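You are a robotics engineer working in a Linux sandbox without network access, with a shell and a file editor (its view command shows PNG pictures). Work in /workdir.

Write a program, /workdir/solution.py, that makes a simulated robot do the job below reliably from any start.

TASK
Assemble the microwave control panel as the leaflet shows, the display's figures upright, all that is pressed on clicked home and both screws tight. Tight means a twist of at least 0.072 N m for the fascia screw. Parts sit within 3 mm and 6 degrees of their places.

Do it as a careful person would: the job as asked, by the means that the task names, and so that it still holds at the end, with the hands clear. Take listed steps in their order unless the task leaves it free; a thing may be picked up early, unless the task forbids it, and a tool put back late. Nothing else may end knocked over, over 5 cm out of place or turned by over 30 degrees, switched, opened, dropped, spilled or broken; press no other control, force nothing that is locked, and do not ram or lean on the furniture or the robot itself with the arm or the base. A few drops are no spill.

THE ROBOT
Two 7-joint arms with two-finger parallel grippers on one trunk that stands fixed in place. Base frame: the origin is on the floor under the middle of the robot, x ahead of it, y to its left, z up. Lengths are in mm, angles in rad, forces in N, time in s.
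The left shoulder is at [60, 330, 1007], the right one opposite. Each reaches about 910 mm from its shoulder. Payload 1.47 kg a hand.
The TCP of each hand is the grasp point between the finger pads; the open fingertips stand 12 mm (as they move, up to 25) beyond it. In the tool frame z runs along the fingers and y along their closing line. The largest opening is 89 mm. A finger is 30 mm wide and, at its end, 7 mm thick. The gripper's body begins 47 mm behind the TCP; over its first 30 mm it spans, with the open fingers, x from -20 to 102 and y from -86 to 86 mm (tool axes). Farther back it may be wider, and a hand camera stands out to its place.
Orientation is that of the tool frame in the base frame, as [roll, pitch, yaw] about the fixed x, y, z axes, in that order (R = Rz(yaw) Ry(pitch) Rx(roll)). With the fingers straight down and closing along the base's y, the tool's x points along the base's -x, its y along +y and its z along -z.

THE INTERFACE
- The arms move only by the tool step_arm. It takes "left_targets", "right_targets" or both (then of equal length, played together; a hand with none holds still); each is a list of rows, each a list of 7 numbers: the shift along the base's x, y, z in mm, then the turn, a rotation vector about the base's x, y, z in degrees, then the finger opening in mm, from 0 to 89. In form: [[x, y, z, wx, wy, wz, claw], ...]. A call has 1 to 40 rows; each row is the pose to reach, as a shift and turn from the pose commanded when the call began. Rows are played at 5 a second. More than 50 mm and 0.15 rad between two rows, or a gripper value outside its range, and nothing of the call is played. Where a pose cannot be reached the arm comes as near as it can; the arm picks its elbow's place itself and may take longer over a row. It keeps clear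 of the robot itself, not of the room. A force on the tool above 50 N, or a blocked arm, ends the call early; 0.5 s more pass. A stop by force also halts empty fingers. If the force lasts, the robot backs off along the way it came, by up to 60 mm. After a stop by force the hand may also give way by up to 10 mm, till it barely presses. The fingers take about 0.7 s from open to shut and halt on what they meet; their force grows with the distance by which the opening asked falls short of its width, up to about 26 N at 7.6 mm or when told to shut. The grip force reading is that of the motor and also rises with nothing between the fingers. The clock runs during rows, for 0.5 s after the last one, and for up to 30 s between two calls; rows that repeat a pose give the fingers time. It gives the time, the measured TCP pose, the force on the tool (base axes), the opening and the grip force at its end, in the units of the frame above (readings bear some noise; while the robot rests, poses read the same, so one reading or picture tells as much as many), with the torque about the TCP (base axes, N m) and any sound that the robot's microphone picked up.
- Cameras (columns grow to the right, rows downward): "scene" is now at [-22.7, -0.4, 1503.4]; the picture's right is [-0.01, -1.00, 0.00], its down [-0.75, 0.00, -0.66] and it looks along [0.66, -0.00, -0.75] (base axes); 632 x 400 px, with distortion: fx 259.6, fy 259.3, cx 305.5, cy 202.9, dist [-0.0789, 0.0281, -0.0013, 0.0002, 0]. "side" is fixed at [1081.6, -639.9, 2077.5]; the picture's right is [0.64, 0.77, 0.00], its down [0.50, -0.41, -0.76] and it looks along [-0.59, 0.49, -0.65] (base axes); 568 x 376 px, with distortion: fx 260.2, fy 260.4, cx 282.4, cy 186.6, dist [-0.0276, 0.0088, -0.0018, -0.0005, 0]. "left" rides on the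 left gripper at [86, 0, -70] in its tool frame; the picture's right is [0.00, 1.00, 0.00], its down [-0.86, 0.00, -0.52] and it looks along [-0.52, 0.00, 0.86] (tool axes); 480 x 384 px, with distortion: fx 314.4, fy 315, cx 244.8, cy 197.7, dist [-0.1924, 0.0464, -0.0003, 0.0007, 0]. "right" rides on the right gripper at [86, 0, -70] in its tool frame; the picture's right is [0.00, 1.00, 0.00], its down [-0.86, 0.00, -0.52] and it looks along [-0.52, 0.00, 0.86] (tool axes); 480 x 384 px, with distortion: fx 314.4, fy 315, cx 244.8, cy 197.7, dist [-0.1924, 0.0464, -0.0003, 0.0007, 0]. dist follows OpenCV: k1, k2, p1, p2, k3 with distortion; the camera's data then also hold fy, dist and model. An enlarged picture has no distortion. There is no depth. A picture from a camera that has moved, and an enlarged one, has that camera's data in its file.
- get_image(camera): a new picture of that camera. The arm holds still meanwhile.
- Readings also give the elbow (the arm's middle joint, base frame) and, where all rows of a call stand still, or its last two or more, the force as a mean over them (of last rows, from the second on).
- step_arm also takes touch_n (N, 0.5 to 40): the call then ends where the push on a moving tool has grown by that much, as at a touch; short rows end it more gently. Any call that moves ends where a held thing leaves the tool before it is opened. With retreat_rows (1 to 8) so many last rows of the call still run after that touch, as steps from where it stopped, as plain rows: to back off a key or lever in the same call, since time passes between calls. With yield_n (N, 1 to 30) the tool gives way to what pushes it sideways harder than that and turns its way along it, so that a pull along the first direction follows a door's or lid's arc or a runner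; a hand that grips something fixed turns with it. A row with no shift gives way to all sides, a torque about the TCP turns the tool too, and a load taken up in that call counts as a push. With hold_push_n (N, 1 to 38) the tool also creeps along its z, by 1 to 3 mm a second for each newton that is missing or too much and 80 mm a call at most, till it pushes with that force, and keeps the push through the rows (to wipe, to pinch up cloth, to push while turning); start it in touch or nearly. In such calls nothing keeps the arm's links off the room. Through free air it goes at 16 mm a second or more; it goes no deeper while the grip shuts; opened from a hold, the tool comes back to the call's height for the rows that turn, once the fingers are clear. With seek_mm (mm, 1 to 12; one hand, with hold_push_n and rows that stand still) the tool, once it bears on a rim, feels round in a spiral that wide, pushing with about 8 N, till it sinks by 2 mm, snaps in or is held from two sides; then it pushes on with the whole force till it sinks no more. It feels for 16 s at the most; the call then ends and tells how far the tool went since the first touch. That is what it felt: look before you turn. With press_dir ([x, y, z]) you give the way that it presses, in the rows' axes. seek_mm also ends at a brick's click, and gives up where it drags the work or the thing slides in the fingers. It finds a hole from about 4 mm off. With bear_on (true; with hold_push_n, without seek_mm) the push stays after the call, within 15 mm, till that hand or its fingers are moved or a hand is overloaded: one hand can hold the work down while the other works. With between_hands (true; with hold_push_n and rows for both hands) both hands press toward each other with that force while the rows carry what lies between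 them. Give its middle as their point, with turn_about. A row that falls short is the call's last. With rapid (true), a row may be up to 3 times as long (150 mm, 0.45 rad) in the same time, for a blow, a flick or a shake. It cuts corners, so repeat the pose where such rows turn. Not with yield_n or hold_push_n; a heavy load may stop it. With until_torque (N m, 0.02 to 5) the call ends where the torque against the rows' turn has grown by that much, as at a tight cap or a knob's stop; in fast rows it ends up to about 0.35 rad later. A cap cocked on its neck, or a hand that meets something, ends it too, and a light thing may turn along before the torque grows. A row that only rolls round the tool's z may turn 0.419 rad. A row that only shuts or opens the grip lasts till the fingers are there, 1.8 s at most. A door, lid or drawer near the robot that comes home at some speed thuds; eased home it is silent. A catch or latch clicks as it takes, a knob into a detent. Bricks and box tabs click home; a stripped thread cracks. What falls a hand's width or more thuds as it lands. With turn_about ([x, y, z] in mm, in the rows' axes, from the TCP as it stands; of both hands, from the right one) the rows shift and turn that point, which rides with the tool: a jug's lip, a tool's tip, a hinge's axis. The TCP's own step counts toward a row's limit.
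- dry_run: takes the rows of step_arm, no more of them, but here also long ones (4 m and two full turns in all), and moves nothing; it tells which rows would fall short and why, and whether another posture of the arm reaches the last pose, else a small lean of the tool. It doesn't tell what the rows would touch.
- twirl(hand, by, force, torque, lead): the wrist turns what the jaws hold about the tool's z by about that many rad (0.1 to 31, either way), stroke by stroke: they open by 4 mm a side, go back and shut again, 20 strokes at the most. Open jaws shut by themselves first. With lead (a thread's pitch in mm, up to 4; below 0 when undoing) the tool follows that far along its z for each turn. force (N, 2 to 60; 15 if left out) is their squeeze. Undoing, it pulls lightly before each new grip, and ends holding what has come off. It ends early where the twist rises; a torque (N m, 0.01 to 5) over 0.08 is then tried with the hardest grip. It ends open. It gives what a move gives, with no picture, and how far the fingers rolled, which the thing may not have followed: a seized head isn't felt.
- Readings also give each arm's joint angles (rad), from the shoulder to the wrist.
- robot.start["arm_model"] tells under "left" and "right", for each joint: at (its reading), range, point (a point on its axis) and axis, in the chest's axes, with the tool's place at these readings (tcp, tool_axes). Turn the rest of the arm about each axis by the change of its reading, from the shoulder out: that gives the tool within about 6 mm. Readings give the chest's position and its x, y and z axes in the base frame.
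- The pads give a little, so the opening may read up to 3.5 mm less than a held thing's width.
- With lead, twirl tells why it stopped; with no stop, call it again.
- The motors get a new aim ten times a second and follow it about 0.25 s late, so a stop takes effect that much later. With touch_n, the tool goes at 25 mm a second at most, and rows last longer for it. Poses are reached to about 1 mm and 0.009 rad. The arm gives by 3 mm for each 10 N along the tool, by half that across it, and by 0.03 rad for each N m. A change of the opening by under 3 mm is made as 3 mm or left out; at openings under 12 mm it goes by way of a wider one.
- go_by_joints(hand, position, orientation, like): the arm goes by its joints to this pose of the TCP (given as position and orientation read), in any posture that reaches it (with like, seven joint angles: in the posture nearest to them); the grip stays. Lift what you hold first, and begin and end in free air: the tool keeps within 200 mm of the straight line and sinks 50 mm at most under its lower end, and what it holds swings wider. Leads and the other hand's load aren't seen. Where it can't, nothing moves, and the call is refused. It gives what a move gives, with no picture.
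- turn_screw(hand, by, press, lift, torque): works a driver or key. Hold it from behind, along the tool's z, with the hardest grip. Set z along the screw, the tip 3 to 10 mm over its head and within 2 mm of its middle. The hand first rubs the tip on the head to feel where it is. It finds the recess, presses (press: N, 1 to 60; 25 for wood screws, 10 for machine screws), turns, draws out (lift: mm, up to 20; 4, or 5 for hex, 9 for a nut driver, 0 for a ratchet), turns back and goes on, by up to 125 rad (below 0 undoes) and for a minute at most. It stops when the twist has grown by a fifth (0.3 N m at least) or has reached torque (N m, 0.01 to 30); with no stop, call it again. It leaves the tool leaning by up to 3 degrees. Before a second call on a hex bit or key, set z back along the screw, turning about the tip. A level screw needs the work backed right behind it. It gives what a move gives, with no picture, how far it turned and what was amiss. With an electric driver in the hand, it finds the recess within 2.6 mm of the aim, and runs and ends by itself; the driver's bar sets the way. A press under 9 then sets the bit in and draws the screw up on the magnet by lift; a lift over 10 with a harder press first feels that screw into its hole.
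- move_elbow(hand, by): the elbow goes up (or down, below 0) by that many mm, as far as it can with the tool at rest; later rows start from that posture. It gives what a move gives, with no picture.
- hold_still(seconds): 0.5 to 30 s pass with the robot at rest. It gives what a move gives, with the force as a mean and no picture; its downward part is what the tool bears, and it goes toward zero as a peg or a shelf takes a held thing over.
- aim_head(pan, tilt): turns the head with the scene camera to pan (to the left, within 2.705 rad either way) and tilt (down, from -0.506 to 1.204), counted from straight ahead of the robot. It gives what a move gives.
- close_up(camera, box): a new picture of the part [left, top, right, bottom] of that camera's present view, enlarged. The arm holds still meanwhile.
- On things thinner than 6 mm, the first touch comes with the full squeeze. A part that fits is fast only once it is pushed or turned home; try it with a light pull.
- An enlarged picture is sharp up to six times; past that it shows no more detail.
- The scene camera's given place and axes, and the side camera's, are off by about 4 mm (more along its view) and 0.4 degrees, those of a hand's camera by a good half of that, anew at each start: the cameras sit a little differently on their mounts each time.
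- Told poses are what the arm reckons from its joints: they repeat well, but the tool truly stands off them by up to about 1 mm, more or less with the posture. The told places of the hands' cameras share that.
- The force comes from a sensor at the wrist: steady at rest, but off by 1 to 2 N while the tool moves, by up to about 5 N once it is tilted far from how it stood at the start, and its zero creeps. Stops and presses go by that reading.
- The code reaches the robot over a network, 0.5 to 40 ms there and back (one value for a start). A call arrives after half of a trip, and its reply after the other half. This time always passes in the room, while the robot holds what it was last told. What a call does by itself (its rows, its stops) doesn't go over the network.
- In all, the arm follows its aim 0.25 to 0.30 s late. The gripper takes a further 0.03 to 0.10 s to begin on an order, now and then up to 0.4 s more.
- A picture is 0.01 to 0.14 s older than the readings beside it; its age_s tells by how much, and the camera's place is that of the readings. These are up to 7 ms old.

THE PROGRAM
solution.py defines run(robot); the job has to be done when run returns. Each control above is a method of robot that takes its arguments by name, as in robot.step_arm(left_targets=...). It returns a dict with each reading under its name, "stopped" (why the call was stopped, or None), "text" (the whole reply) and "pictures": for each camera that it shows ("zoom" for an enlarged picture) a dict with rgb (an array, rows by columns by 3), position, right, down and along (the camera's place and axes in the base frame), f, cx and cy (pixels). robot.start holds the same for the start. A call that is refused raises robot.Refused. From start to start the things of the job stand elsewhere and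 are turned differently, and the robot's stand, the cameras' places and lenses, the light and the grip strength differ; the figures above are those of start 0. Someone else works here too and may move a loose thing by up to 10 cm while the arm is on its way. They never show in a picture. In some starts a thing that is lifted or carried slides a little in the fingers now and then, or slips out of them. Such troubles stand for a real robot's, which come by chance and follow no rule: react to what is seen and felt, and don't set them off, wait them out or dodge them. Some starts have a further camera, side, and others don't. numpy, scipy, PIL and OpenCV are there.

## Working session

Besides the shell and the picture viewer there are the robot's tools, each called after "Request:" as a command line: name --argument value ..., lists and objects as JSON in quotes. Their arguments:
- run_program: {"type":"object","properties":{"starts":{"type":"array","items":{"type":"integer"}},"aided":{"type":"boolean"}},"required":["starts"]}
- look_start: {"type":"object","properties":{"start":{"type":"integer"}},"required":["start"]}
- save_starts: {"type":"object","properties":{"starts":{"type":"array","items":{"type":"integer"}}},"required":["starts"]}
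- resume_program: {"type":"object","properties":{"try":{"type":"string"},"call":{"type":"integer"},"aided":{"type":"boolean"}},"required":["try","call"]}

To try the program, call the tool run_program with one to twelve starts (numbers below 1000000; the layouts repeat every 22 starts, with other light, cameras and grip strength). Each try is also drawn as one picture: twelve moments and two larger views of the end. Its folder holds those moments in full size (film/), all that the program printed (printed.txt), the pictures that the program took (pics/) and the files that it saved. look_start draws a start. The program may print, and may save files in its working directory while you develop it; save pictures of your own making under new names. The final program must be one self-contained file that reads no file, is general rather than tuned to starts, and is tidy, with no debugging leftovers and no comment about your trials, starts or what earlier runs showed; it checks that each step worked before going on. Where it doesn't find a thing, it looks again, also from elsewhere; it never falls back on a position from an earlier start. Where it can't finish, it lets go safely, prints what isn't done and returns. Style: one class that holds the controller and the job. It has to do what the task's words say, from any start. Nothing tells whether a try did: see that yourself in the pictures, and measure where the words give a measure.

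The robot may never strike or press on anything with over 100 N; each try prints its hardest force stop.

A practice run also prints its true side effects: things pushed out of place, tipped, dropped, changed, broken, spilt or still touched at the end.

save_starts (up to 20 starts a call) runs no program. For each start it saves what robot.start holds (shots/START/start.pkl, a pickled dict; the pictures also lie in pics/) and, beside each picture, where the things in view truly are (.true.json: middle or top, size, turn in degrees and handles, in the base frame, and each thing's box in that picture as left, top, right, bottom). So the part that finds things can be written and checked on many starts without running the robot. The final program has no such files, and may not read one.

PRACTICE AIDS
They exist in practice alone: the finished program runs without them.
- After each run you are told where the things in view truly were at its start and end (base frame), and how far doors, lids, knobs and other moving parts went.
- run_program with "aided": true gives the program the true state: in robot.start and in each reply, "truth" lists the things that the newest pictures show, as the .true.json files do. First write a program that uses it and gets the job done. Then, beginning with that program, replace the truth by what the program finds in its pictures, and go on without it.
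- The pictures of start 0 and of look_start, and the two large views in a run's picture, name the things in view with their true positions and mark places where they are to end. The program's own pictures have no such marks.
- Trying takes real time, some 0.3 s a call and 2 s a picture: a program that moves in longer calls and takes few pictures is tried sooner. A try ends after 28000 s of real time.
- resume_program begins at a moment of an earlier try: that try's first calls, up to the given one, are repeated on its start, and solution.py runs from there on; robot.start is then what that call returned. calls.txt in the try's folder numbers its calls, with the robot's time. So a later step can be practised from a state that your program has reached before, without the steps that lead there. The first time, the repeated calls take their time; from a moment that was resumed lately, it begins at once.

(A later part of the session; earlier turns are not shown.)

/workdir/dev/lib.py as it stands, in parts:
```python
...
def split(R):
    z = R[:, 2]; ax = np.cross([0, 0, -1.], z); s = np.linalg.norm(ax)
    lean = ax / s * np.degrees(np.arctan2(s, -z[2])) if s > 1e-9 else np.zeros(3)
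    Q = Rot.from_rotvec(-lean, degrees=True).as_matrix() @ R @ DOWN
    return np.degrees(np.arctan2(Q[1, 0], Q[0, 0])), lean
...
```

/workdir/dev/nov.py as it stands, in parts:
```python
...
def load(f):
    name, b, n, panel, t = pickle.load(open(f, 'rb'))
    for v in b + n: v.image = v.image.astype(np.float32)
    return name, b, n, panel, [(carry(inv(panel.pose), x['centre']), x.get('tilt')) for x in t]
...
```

View /tmp/m1.png

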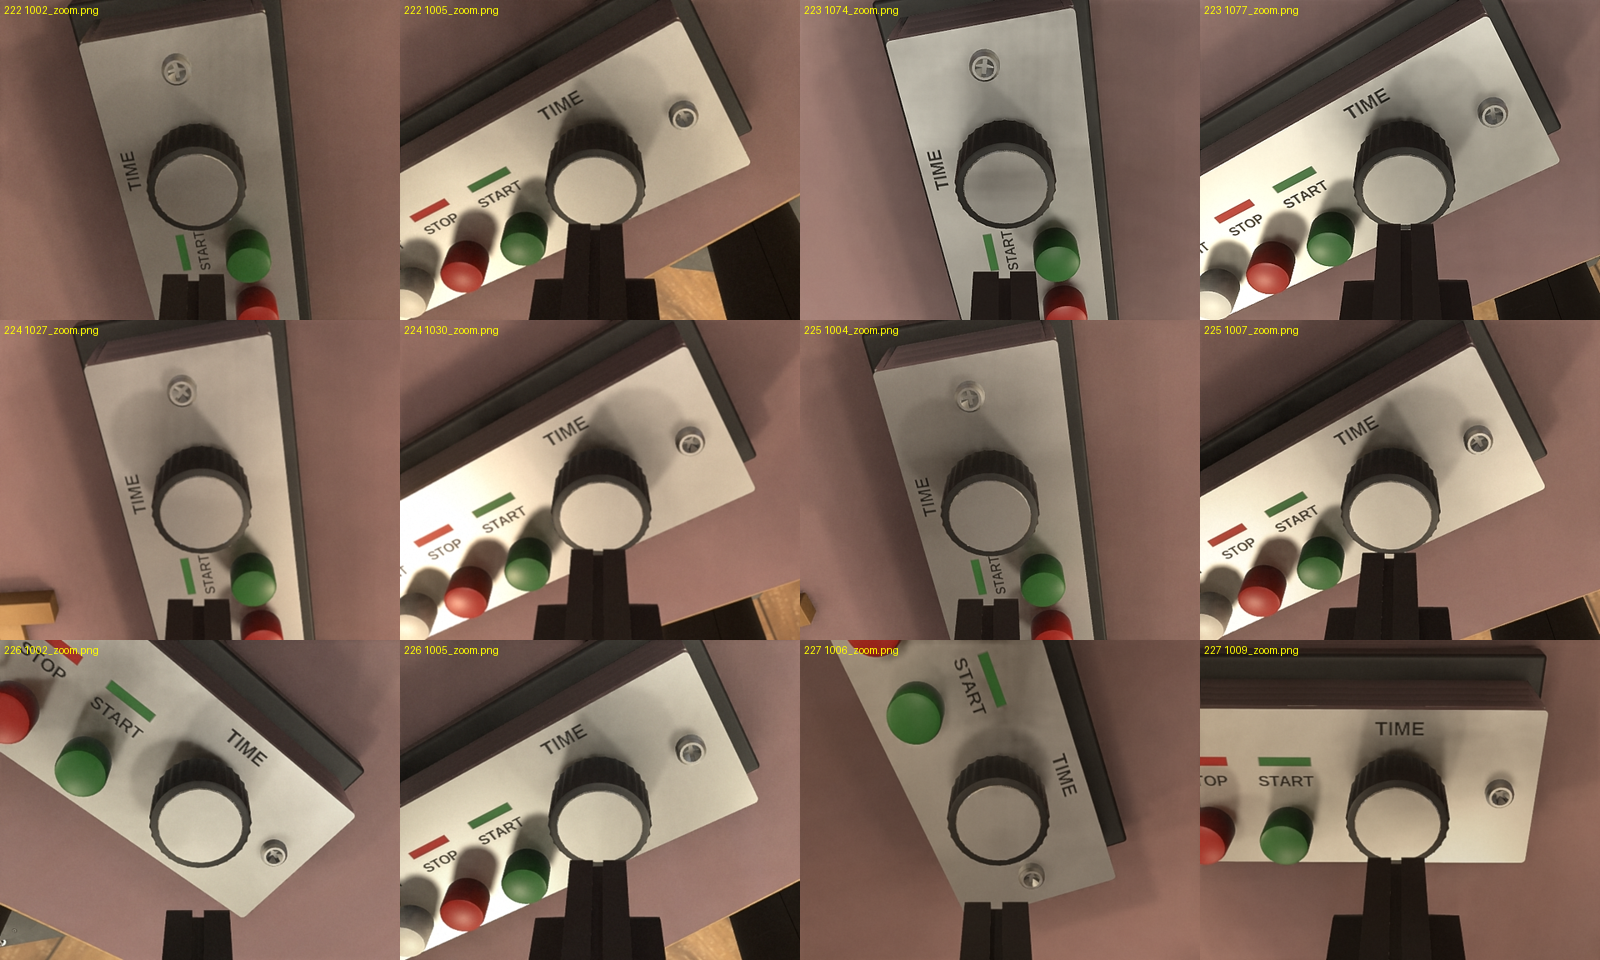

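```bash
cd /workdir && cat > /tmp/endm2.py <<'E'
import sys,glob,re,os,json
import numpy as np
from PIL import Image, ImageDraw
run=sys.argv[1]; starts=sys.argv[2:]
rows=[]
for s in starts:
    fs=sorted(glob.glob(f'runs/{run}_start{s}/pics/*_zoom.png'),key=lambda f:int(os.path.basename(f).split('_')[0]))
    hit=[]
    for f in fs:
        j=json.load(open(f[:-4]+'.json'))
        p=np.array(j['position']);a=np.array(j['along'])
        hit.append(p+a*(785-p[2])/a[2])
    hit=np.array(hit)
    right=hit[-1]
    d=np.linalg.norm(hit[:,:2]-right[:2],axis=1)
    left=[i for i in range(len(fs)) if 225<d[i]<280 and hit[i,1]>right[1]+200 and abs(hit[i,0]-610)<60][-2:]
    mid=[i for i in range(len(fs)) if 25<d[i]<75 and hit[i,1]>right[1]+20][-1:]
    rows.append((s,[fs[i] for i in left+mid]))
W,H=300,240
im=Image.new('RGB',(W*6,H*((len(rows)+1)//2)))
d=ImageDraw.Draw(im)
for i,(s,fs) in enumerate(rows):
    for j,f in enumerate(fs):
        x=((i%2)*3+j)*W; y=(i//2)*H
        im.paste(Image.open(f).convert('RGB').resize((W,H)),(x,y)); d.text((x+4,y+4),f'{s} {os.path.basename(f)}',fill=(255,255,0))
im.save('/tmp/m.png')
E
python3 /tmp/endm2.py 110 222 223 224 225 226 227 228 229 230 231 232 233
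```

```text
(no output)
```

View /tmp/m.png

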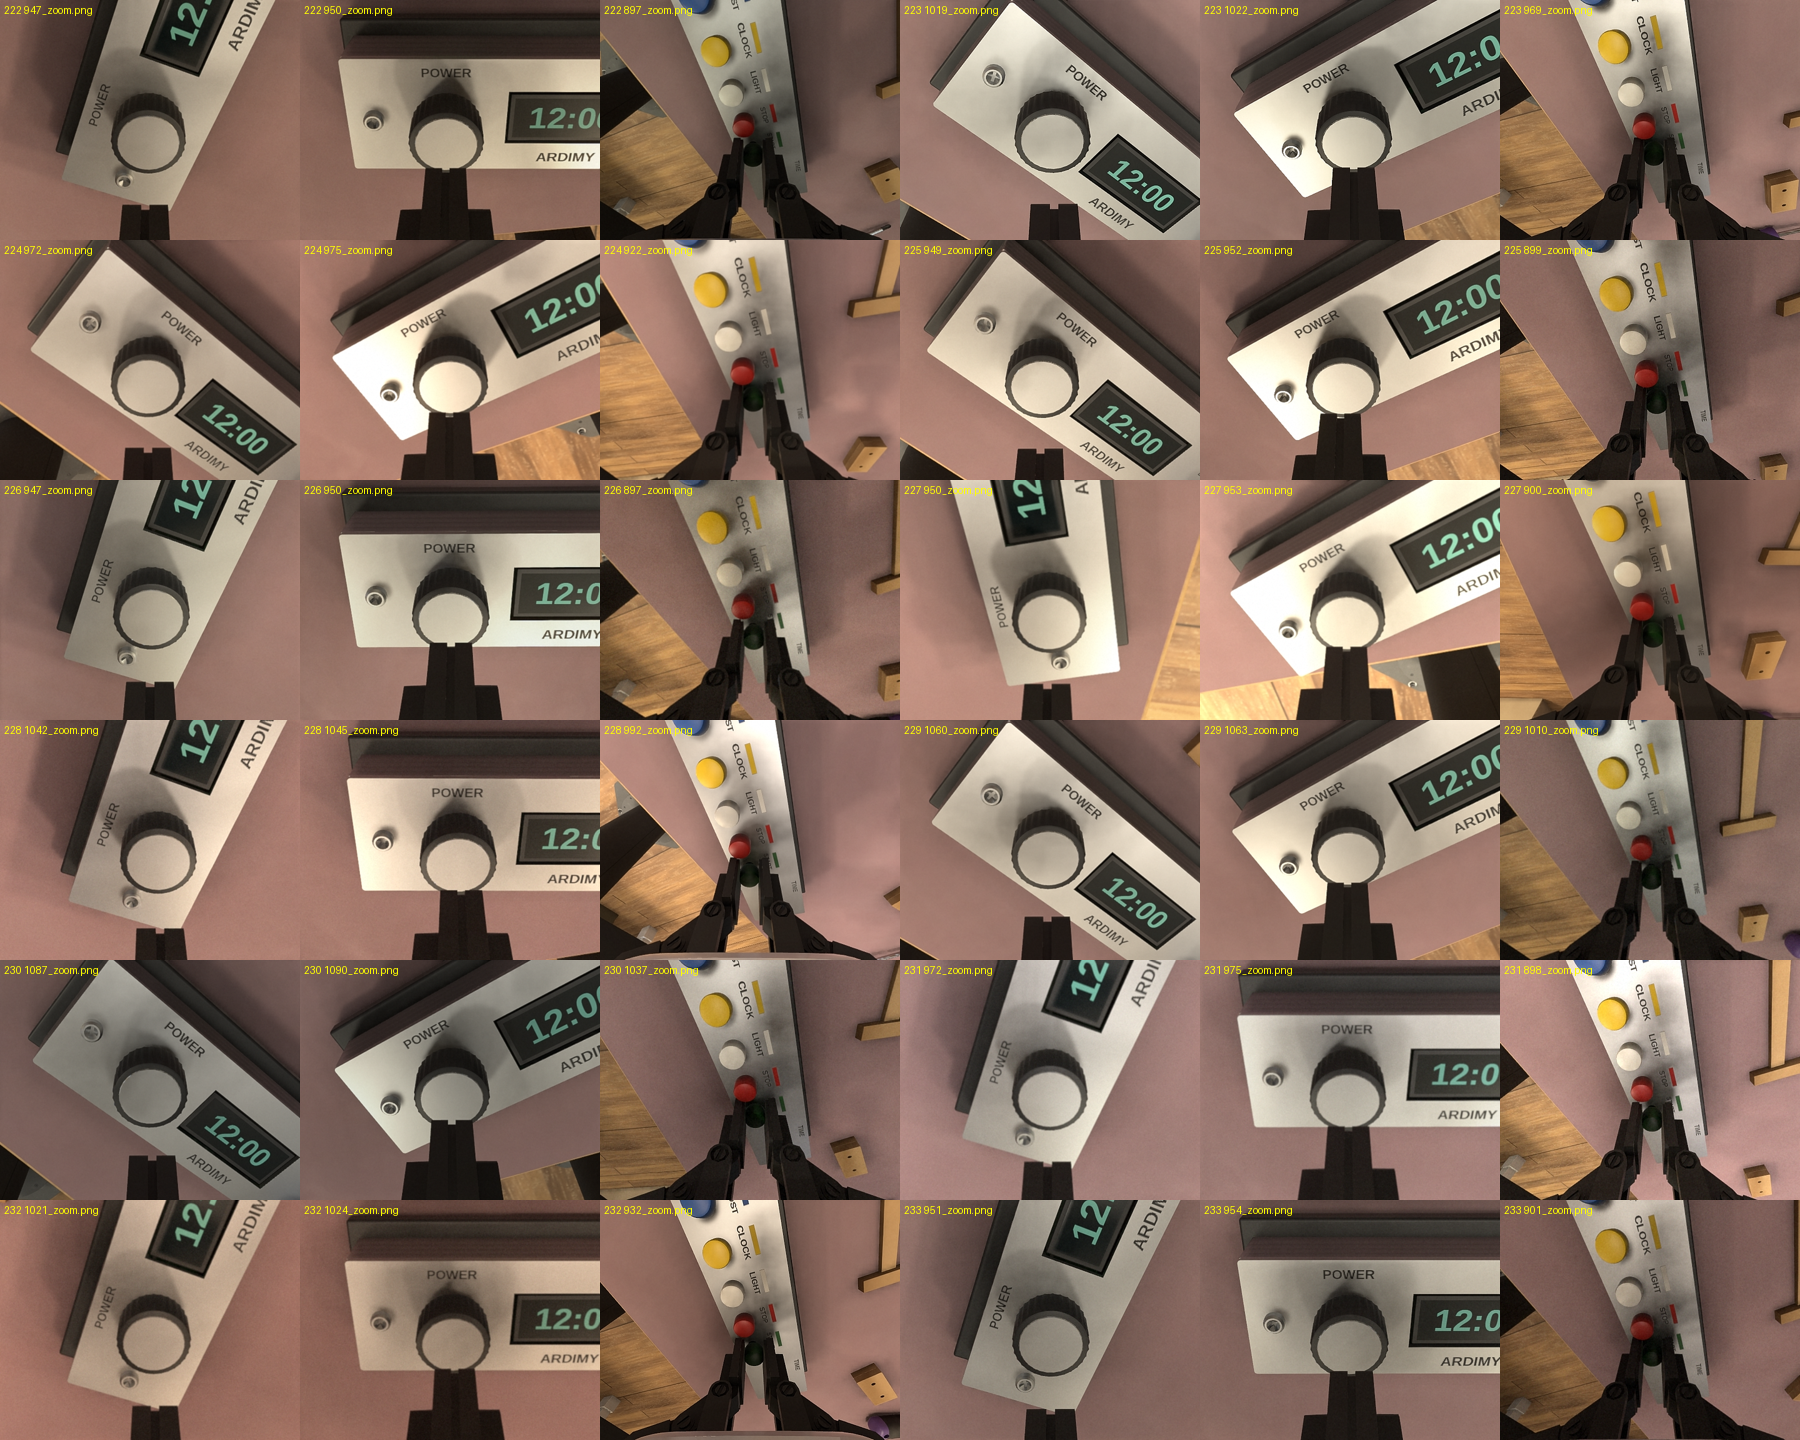

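```bash
cd /workdir && sed -n 1,470p solution.py
```

```text
"""Assembles the microwave control panel with two arms and their hand cameras.

Lengths are in mm, angles in degrees and poses are 4 x 4 matrices. A part's frame lies in the middle
of its underside, with u along it, v across it and z up.
"""
from contextlib import suppress
from itertools import product
from types import SimpleNamespace

import cv2
import numpy as np
from numpy.linalg import inv, norm
from scipy import ndimage
from scipy.optimize import linear_sum_assignment
from scipy.spatial.transform import Rotation


def shift(x=0.0, y=0.0, z=0.0):
    return motion([x, y, z, 0, 0, 0])


def spin(x=0.0, y=0.0, z=0.0):
    return motion([0, 0, 0, x, y, z])


def motion(six):
    """The pose of a shift and a rotation vector."""
    pose = np.eye(4)
    pose[:3, :3] = cv2.Rodrigues(np.radians(np.array(six[3:], float)))[0]
    pose[:3, 3] = six[:3]
    return pose


def change(start, end):
    """The shift and the rotation vector that lead from one pose to another."""
    turn = Rotation.from_matrix(end[:3, :3] @ start[:3, :3].T).as_rotvec(degrees=True)
    return np.r_[end[:3, 3] - start[:3, 3], turn]


def moved(pose, six):
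    """The pose, shifted and turned about its own origin."""
    result = spin(*six[3:]) @ pose
    result[:3, 3] = pose[:3, 3] + six[:3]
    return result


def carry(pose, points):
    return np.asarray(points, float) @ pose[:3, :3].T + pose[:3, 3]


def best(results):
    """The one of several (thing, quality) pairs with the highest quality."""
    return max(results, key=lambda result: result[1])


def lie_of(pose):
    """The one of the ways to lie on the table that a pose comes nearest to."""
    return max(LIES, key=lambda lie: lie[2, :3] @ pose[2, :3])


def placed(shape, u, v, z):
    return [(a + u, b + v, c, d, low + z, high + z) for a, b, c, d, low, high in shape]


# A shape lists blocks as (u, v, half length, half width, bottom, top). A block without a width is
# round, and one without a height is a mark or a hole in a surface.
ENDS = (-1, 1)
STEMS = (-14, 12, 38, 64, 90)
PEGS = [(138 * end, 14, 2.1, 0, 16.3, 22.9) for end in ENDS]
SHAPES = {
    "housing": [(0, 0, 176, 36, 3.3, 10.6)]
    + [(158 * end, 0, 8.45, 24.5, 11.7, 35.8) for end in ENDS]
    + [(158 * end, 0, 6.45, 22.5, 38.9, 38.9) for end in ENDS]
    + [(158 * end, 0, 2.15, 0, 38.9, 38.9) for end in ENDS]
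    + PEGS,
    "board": [(0, 0, 146, 22, 0, 1.6), (-12.1, 8.5, 12.9, 10.45, 2.2, 19)]
    + [(138 * end, 14, 2.3, 0, 1.6, 1.6) for end in ENDS]
    + [(126 * end, 0, 5.8, 5.8, 1.6, 9.4) for end in ENDS]
    + [(126 * end, 0, 3, 0, 9.9, 33.2) for end in ENDS]
    + [(u, -12, 4.8, 4.8, 1.6, 6.3) for u in STEMS]
    + [(u, -12, 2.5, 0, 6.8, 32.3) for u in STEMS]
    + [(u, 11, 5.2, 1.75, 3.2, 6.75) for u in (30, 68)]
    + [(-70, 0, 15.3, 1.75, 3.6, 7.65), (103, 12, 2.2, 0, 2.4, 6.7)],
    "fascia": [(0, 0, 170, 28, 0, 29.7), (-70, 0, 29.2, 13.2, 29.7, 29.7)]
    + [(158 * end, 0, 2.7, 0, 29.7, 29.7) for end in ENDS]
    + [(126 * end, 0, 4.15, 0, 29.7, 29.7) for end in ENDS]
    + [(u, -12, 3.65, 0, 29.7, 29.7) for u in STEMS]
    + [(u, 11.1, 8, 1.55, 29.7, 29.7) for u in STEMS],
    "display": [(0, 0, 27.9, 11.9, 0, 22.6)],
    "relay": [(0, 0, 9.9, 6.9, 0, 16.5)],
    "buzzer": [(0, 0, 6.9, 0, 0, 13.5), (0, 0, 1.2, 0, 13.5, 13.5)],
    "knob": [(0, 0, 14.8, 0, 0, 16.4), (0, 0, 12.45, 0, 16.6, 16.6)],
    "button": [(0, 0, 7.65, 0, 0, 11.45)],
    "screw": [(0, 0, 4.4, 0, 14, 16.8), (0, 0, 2.5, 0, 1.5, 14)],
    "screw's core": [(0, 0, 4.4, 0, 14, 17.2), (0, 0, 2.1, 0, 0.5, 14)],
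    "block": [(0, 0, 35, 16, 0, 16)],
}
SOCKETS = {"display": (16.9, 3), "relay": (6.4, 2.9), "buzzer": (3.4, 0), "knob": (4.1, 0), "button": (3.4, 0)}

# Colours as (brightness, red over green, blue over green): logarithms, relative to the table's.
PALETTE = [
    ("table", 0, 0, 0), ("table", -0.22, 0, 0), ("dark", -0.6, -0.16, 0), ("dark", -1.1, -0.03, 0),
    ("grey", 0.05, -0.2, 0), ("white", 0.6, -0.19, 0), ("wood", 0, 0.04, -0.37),
    ("orange", -0.15, 0.38, -0.7), ("orange", 0.1, 0.27, -0.35), ("yellow", 0.2, -0.05, -0.85),
    ("red", -0.15, 0.6, -0.03), ("green", -0.35, -0.65, -0.42), ("blue", -0.1, -0.43, 0.38),
    ("mint", -0.2, -0.55, -0.05), ("violet", -0.3, 0, 0.35),
]
TONE = np.float32([[0.1, 1, 0], [0.1, -1, -1], [0.1, 0, 1]])
BUTTONS = ("blue", "yellow", "white", "red", "green")


def kind(shape, colours, side, *, handles=(0,), floor=3.0, stands=0.0, symmetry=360, push=8, within=3.0):
    """A kind of part: on which side it is looked for first, which blocks the fingers may take and how far
    above a block's foot they end, how high it stands, the turn that leaves it the same, and the
    push that has to bring it within some height of its seat."""
    return dict(shape=SHAPES[shape], colours=colours, side=side, handles=[SHAPES[shape][i] for i in handles],
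                floor=floor, stands=stands, symmetry=symmetry, push=push, within=within, socket=SOCKETS.get(shape))


KINDS = {
    "housing": kind("housing", ("dark",), 0),
    "board": kind("board", ("green", "mint", "yellow"), 0, handles=(1, 13), floor=5.5, stands=10, push=4, within=2),
    "fascia": kind("fascia", ("grey", "white"), 0),
    "block": kind("block", ("wood",), -1, symmetry=180),
    "screw": kind("screw", ("grey", "white", "dark"), -1, floor=-3.2, stands=8, symmetry=15, push=4),
    "display": kind("display", ("dark", "grey", "white", "mint"), 1, push=16),
    "relay": kind("relay", ("orange",), 1, symmetry=180),
    "buzzer": kind("buzzer", ("dark", "grey"), 1, symmetry=15),
    "knob": kind("knob", ("dark", "grey", "white"), 1, symmetry=15, within=5),
    **{colour + " button": kind("button", (colour,), -1, symmetry=15, within=4) for colour in BUTTONS},
}


def new_part(name):
    return SimpleNamespace(name=name, pose=None, hints=[], support=[], slack=FLAT, **KINDS[name])


# Where the parts belong, in the housing's frame.
BOARD_SEAT = (0, 0, 16)
BOARD_PARTS = {(-70, 0, 17.6): "display", (103, 12, 17.6): "buzzer", (30, 11, 17.6): "relay", (68, 11, 17.6): "relay"}
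FASCIA_SEAT = (0, 0, 12)
FASCIA_TOP = 41.7
PANEL_HULL = SHAPES["housing"][:1] + placed(SHAPES["fascia"][:1], *FASCIA_SEAT)
SCREW_SEATS = {"left": (-158, 0, 32.3), "right": (158, 0, 32.3)}
BUTTON_SEATS = [(u, -12, 43) for u in STEMS]
KNOB_SEATS = [(126 * end, 0, 43.7) for end in ENDS]
BLOCK_HOLES = (-18, 18)
SCREW_TURNS = 7
TIGHT = 0.085

SIDE = {"left": 1, "right": -1}
OTHER = {"left": "right", "right": "left"}
DOWN = [0, 0, -1]
TABLE = 740.0
CRUISE = 885.0
REACH = 640.0
FINGERS_DOWN = spin(z=90) @ spin(x=180)
LOOKING_DOWN = spin(y=-36) @ spin(x=180)
EITHER_WAY = (spin(), spin(z=180))
LIES = (spin(), spin(x=90), spin(x=90) @ spin(z=90), spin(x=180), spin(x=80))
UPRIGHT, ON_SIDE, ON_END, ON_TOP, ON_RIM = LIES
FALLEN_SCREW = shift(z=4.6) @ ON_RIM @ shift(z=-15.4)
LOOKOUTS = [("left", 570, 320), ("left", 570, 30), ("right", 570, -250),
            ("right", 640, -60), ("left", 660, 220), ("right", 660, -330), ("left", 520, 420)]
MAP = np.stack(np.meshgrid(np.arange(440, 1000, 2.0), np.arange(-640, 640, 2.0), indexing="ij"), -1)
CELLS = np.mgrid[-210:211:2, -90:91:2, 4:70:2].T
FLAT = (20, 20, 2, 0, 0, 20)
ON_TABLE = (20, 20, 0, 0, 0, 20)
ASLANT = (20, 20, 6, 6, 2, 20)
LEANING = (20, 20, 6, 15, 15, 20)
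NUDGE = (2, 2, 1, 0, 0, 1)
LENS_SLACK = np.array([2.5, 2.5, 4, 0.25, 0.25, 0.25, 0.005])
FOUND, FAINT = 0.45, 0.25
TRIES = 6


class PanelAssembler:
    """The robot's controller and the job. A step that did not work raises RuntimeError."""

    def __init__(self, robot):
        self.robot, self.state = robot, dict(robot.start)
        self.troubles = (RuntimeError, ValueError, cv2.error, robot.Refused)
        self.aim = {hand: self.pose(hand) for hand in SIDE}
        self.claw = {hand: min(89.0, self.state[hand + "_opening"]) for hand in SIDE}
        self.optics = {hand: robot.start["pictures"][hand] for hand in SIDE}
        self.mount = {}
        for hand, picture in self.optics.items():
            camera = shift(*picture["position"])
            camera[:3, :3] = Rotation.from_matrix(
                np.c_[picture["right"], picture["down"], picture["along"]]).as_matrix()
            self.mount[hand] = inv(self.aim[hand]) @ camera
        self.lens = {hand: np.zeros(7) for hand in SIDE}
        self.held = {}
        self.filled = set()
        self.fallen = set()
        self.watched = {}
        self.failures = 0
        self.clicked = False
        self.at_rest = True
        self.panel = new_part("housing")
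        self.names = {BOARD_SEAT: "board", **BOARD_PARTS, **dict.fromkeys(SCREW_SEATS.values(), "screw"),
                      **dict.fromkeys(KNOB_SEATS, "knob")}

    # Moving

    def call(self, control, **arguments):
        reply = getattr(self.robot, control)(**arguments)
        self.state.update(reply)
        self.at_rest = control in ("hold_still", "close_up")
        self.clicked |= any(sound in str(reply.get("heard")) for sound in ("snap", "click"))
        return reply

    def pose(self, hand):
        pose = shift(*self.state[hand + "_position"])
        pose[:3, :3] = Rotation.from_euler("xyz", self.state[hand + "_orientation"]).as_matrix()
        return pose

    def force(self, hand):
        return np.array(self.state[hand + "_ft_force"], float)

    def play(self, paths, **options):
        """Plays a list of poses for each hand and returns why it stopped early, if it did."""
        rows = {hand + "_targets": [[*change(self.aim[hand], pose).tolist(), float(self.claw[hand])] for pose in path]
                for hand, path in paths.items()}
        stopped = self.call("step_arm", **rows, **options)["stopped"]
        pressing = "hold_push_n" in options
        for hand, path in paths.items():
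            if len(paths) == 1 and not pressing and norm(change(path[-1], self.pose(hand))[:3]) > 8:
                stopped = stopped or "the hand fell short"
            self.aim[hand] = self.pose(hand) if stopped or pressing else path[-1]
        if self.held and "left the tool" in str(stopped):
            raise RuntimeError("the part slipped out of the fingers")
        return stopped

    @staticmethod
    def way(start, end, step, count=1):
        """Poses on the straight way between two, at most a step apart."""
        six = change(start, end)
        count = max(count, int(np.ceil(max(norm(six[:3]) / step, norm(six[3:]) / 8))))
        return [moved(start, six * index / count) for index in range(1, count + 1)]

    def glide(self, hand, goal, step=30, **options):
        return self.play({hand: self.way(self.aim[hand], goal, step)}, **options)

    def rise(self, hand, height, step=15):
        self.glide(hand, shift(z=height) @ self.aim[hand], step)

    def grip(self, hand, opening):
        if opening != self.claw[hand]:
            self.claw[hand] = opening
            self.play({hand: [self.aim[hand]] * 2})
        return self.state[hand + "_opening"]

    def roll(self, hand, centre, angle):
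        """Rolls the hand about its own axis to an angle from the centre pose."""
        now = inv(centre) @ self.aim[hand]
        angles = np.linspace(np.degrees(np.arctan2(now[1, 0], now[0, 0])), angle, 10)
        self.play({hand: [centre @ spin(z=angle) for angle in angles]})

    def downward(self, hand):
        """The way to press for a straight push: somewhat inward, as the loaded arm bends outward."""
        inward = (60, 330 * SIDE[hand]) - self.aim[hand][:2, 3]
        return [*(0.35 * inward / norm(inward)).tolist(), -1]

    def push(self, hand, force):
        """Presses what is held down with this force, giving way sideways, and eases off again."""
        for newtons in (force, 2)[:1 + (force > 5)]:
            self.play({hand: [self.aim[hand]] * 10}, hold_push_n=newtons, press_dir=DOWN, yield_n=1)

    def press(self, hand):
        """Presses straight down, harder and harder till something clicks, and eases off again."""
        free = self.force(hand)
        for newtons in (14, 20, 26, 32, 37, 37):
            relief = shift(*(self.force(hand) - free)[:2] / 6)
            self.play({hand: [relief @ self.aim[hand]] * 8}, hold_push_n=newtons, press_dir=self.downward(hand))
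            if self.clicked:
                break
        self.ease(hand)

    def ease(self, hand):
        """Takes the load off after a hard push, so that the hand is again where it aims."""
        self.play({hand: [self.aim[hand]] * 8}, hold_push_n=2, press_dir=self.downward(hand))

    @staticmethod
    def stretch(hand, pose):
        """How far the wrist's centre is from the shoulder with the tool at this pose."""
        arm = carry(pose, (0, 0, -247)) - (60, 330 * SIDE[hand], 1007)
        along = arm @ pose[:3, 2]
        return np.hypot(along, norm(arm - along * pose[:3, 2]) - 76)

    @staticmethod
    def twist(hand, pose):
        """How far the hand's camera is turned from facing away from the shoulder."""
        arm = complex(pose[0, 3] - 60, pose[1, 3] - 330 * SIDE[hand])
        return np.angle(complex(-pose[1, 1], pose[0, 1]) / arm, deg=True)

    def reachable(self, hand, pose):
        return abs(self.twist(hand, pose)) < 125 and all(
            self.stretch(hand, shift(z=height) @ pose) < REACH for height in (0, 45))

    def overhead(self, hand, pose):
        """The pose raised to a height fit for travel, and drawn in as far as the arm needs."""
        pose = shift(z=max(0, CRUISE - pose[2, 3])) @ pose
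        while self.stretch(hand, pose) > REACH:
            inward = (60, 330 * SIDE[hand]) - pose[:2, 3]
            pose = shift(*4 * inward / norm(inward)) @ pose
        return pose

    def posture(self, hand, goal):
        """Joint angles that reach the pose with the elbow up."""
        model = self.robot.start["arm_model"][hand]
        limits = np.array(model["range"]) + (0.12, -0.12)
        home = shift(*model["tcp"])
        home[:3, :3] = Rotation.from_matrix(np.array(model["tool_axes"]).T).as_matrix()
        bearing = np.arctan2(goal[1, 3] - 330 * SIDE[hand], goal[0, 3] - 60)
        angles = np.array([-SIDE[hand] * bearing, 0.5, 0, 1.5, 0, 1.0, SIDE[hand] * np.radians(self.twist(hand, goal))])
        for _ in range(60):
            link, points, axes = shift(*self.state["chest position"]), [], []
            for point, axis, turn in zip(np.array(model["point"]), np.array(model["axis"]), angles - model["at"]):
                points.append(carry(link, point)), axes.append(link[:3, :3] @ axis)
                link = link @ shift(*point) @ spin(*np.degrees(turn) * axis) @ shift(*-point)
            error = change(link @ home, goal) * (1, 1, 1, 3.5, 3.5, 3.5)
            if norm(error) < 0.1:
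                break
            slopes = np.c_[np.cross(axes, carry(link, home[:3, 3]) - points), 200 * np.array(axes)].T
            step = slopes.T @ np.linalg.solve(slopes @ slopes.T + 25 * np.eye(6), error)
            angles = np.clip(angles + step * min(1, 0.3 / abs(step).max()), *limits.T)
        return angles.tolist()

    def leap(self, hand, goal):
        """Moves the arm by its joints, through free air."""
        stopped = self.call("go_by_joints", hand=hand, position=goal[:3, 3].tolist(), like=self.posture(hand, goal),
                            orientation=Rotation.from_matrix(goal[:3, :3]).as_euler("xyz").tolist())["stopped"]
        self.aim[hand] = self.pose(hand) if stopped else goal
        if stopped:
            raise RuntimeError(f"the {hand} arm stopped on its way: {stopped}")

    def swing(self, hand, goal):
        """Takes the hand to the place over the goal, high above everything on the table."""
        if self.aim[hand][2, 3] < CRUISE - 5:
            self.glide(hand, self.overhead(hand, self.aim[hand]))
        goal = self.overhead(hand, goal)
        if abs(change(self.aim[hand], goal)).max() > 0.1:
            try:
                self.leap(hand, goal)
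            except self.robot.Refused:
                self.leap(hand, shift(520, 200 * SIDE[hand], 950) @ spin(x=180))
                self.leap(hand, goal)

    def park(self, hand):
        self.swing(hand, shift(430, 480 * SIDE[hand], 1000) @ spin(x=180))

    def travel(self, hand, goal):
        self.park(OTHER[hand])
        self.swing(hand, goal)

    # Seeing

    def look(self, hand, focus=None, radius=None):
        """A picture without distortion of a ball around the focus, or of all that the camera sees."""
        if not self.at_rest:
            self.call("hold_still", seconds=0.5)
        optics, lens = self.optics[hand], self.lens[hand]
        size = np.array(optics["rgb"].shape[1::-1], float)
        middle = half = size / 2
        if focus is not None:
            local = carry(inv(self.pose(hand) @ self.mount[hand]), focus)
            slope = local[:2] / local[2]
            bend = 1 + optics["dist"][0] * (slope @ slope) + optics["dist"][1] * (slope @ slope) ** 2
            half = size * np.clip(radius * optics["f"] / local[2] / size[1], 1 / 12, 1 / 2)
            middle = np.clip(optics["f"] * bend * slope + (optics["cx"], optics["cy"]), half, size - half)
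        box = np.r_[middle - half, middle + half].tolist()
        picture = self.call("close_up", camera=hand, box=box)["pictures"]["zoom"]
        image = picture["rgb"].astype(np.float32)
        image *= 140 / np.percentile(image.mean(2), 90)
        tool, gap = self.pose(hand), self.state[hand + "_opening"] / 2
        blockers = [([(0, (gap + 7) * end, 15, 7, -47, self.fingertips(2 * gap)) for end in ENDS], tool)]
        if hand in self.held:
            blockers.append((self.held[hand].shape, tool @ self.held[hand].in_hand))
        return SimpleNamespace(image=cv2.GaussianBlur(image, (0, 0), 0.5 if half[0] > 150 else 1.0), tool=tool,
                               camera=tool @ self.mount[hand] @ motion(lens[:6]), f=picture["f"] * (1 + lens[6]),
                               centre=np.array([picture["cx"], picture["cy"]]), blockers=blockers, jolt=np.zeros(3))

    def facing(self, hand, focus, distance, axes):
        """The pose with these axes from which the hand's camera looks at the focus."""
        camera = axes @ self.mount[hand]
        return shift(*(focus - distance * camera[:3, 2] - camera[:3, 3])) @ axes

    @staticmethod
    def project(view, camera, points):
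        local = carry(inv(camera), points)
        return local[..., :2] / np.maximum(local[..., 2:], 1) * view.f + view.centre

    @staticmethod
    def sample(image, pixels):
        pixels = pixels.astype(np.float32)
        return cv2.remap(image, pixels[..., 0], pixels[..., 1], cv2.INTER_LINEAR)

    @staticmethod
    def outline(shape, eye):
        """Points on the edges of a shape as seen from the eye, and the edges' directions."""
        lines, rows = [], []
        for u, v, length, width, low, high in shape:
            if width:
                posts = [(u + i * length, v + j * width) for i, j in ((1, 1), (-1, 1), (-1, -1), (1, -1))]
                lines += [((*posts[i - 1], z), (*posts[i], z)) for i in range(4) for z in {low, high}]
            else:
                angle = np.linspace(0, 2 * np.pi, int(10 + 3 * length), endpoint=False)
                cos, sin = np.cos(angle), np.sin(angle)
                rows += [np.c_[u + length * cos, v + length * sin, z + 0 * cos, -sin, cos, 0 * cos]
                         for z in {low, high}]
                way = complex(eye[0] - u, eye[1] - v)
                flanks = np.angle(way) + np.arccos(min(1, length / abs(way))) * np.array(ENDS)
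                posts = np.c_[u + length * np.cos(flanks), v + length * np.sin(flanks)]
            lines += [((*post, low), (*post, high)) for post in posts if high - low > 3]
        for start, end in np.array(lines, float):
            size = norm(end - start)
            steps = np.linspace(0, 1, int(3 + size / (1.5 + size / 100)))[1:-1, None]
            rows.append(np.c_[start + steps * (end - start), (end - start) / size + 0 * steps])
        return np.hsplit(np.vstack(rows), 2)

    @staticmethod
    def hidden(shape, points, eye, give=0.12):
        """Which points the shape hides from the eye."""
        ray = eye - points + 1e-7
        result = np.zeros(len(points), bool)
        for u, v, length, width, low, high in shape:
            if high == low:
                continue
            first = ((u - length + give, v - (width or length) + give, low + give) - points) / ray
            second = ((u + length - give, v + (width or length) - give, high - give) - points) / ray
            near, far = np.minimum(first, second).max(1), np.maximum(first, second).min(1)
            if not width:
                offset, flat = points[:, :2] - (u, v), (ray[:, :2] ** 2).sum(1)
                middle = -(offset * ray[:, :2]).sum(1) / flat
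                half = middle ** 2 - ((offset ** 2).sum(1) - (length - give) ** 2) / flat
                half = np.sqrt(np.maximum(half, 0))
                near, far = np.maximum(near, middle - half), np.minimum(far, middle + half)
            result |= (far > np.maximum(near, 0)) & (near < 1)
        return result

    def visible(self, view, shape, pose):
        """The camera in the part's frame, and the edge points that it sees with their directions."""
        camera = inv(pose) @ view.camera
        eye = camera[:3, 3]
        points, along = self.outline(shape, eye)
        pixels = self.project(view, camera, points)
        across = np.cross(along, points - eye)
        keep = (pixels > 8).all(1) & (pixels < np.array(view.image.shape[1::-1]) - 8).all(1)
        keep &= norm(across, axis=1) > 0.25 * norm(points - eye, axis=1)
        keep[keep] = ~self.hidden(shape, points[keep], eye)
        for blocker, place in view.blockers:
            local = inv(place) @ pose
            keep[keep] = ~self.hidden(blocker, carry(local, points[keep]), carry(local, eye), -1)
        return camera, points[keep], along[keep], across[keep] / norm(across[keep], axis=1)[:, None]

    def search(self, shape, pose, views, span, twist):
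        """Shifts and turns the pose over a grid till the shape's edges lie best on the pictures'."""
        step = max(0.75, span / 10)
        steps = np.arange(-round(span / step), round(span / step) + 1) * step
        lie = lie_of(pose)
        offsets = carry(inv(lie), list(product(steps, steps, [0])))
        seen = [(view, *self.visible(view, shape, pose)) for view in views]
        cloud = np.vstack([entry[2] for entry in seen])
        if len(cloud) < 12:
            return pose
        pivot = cloud.mean(0)
        count = int(np.radians(twist) * norm(cloud - pivot, axis=1).max() / (1.5 * step))
        turns = [shift(*pivot) @ spin(*angle * lie[2, :3]) @ shift(*-pivot)
                 for angle in np.arange(-count, count + 1) * twist / max(count, 1)]
```

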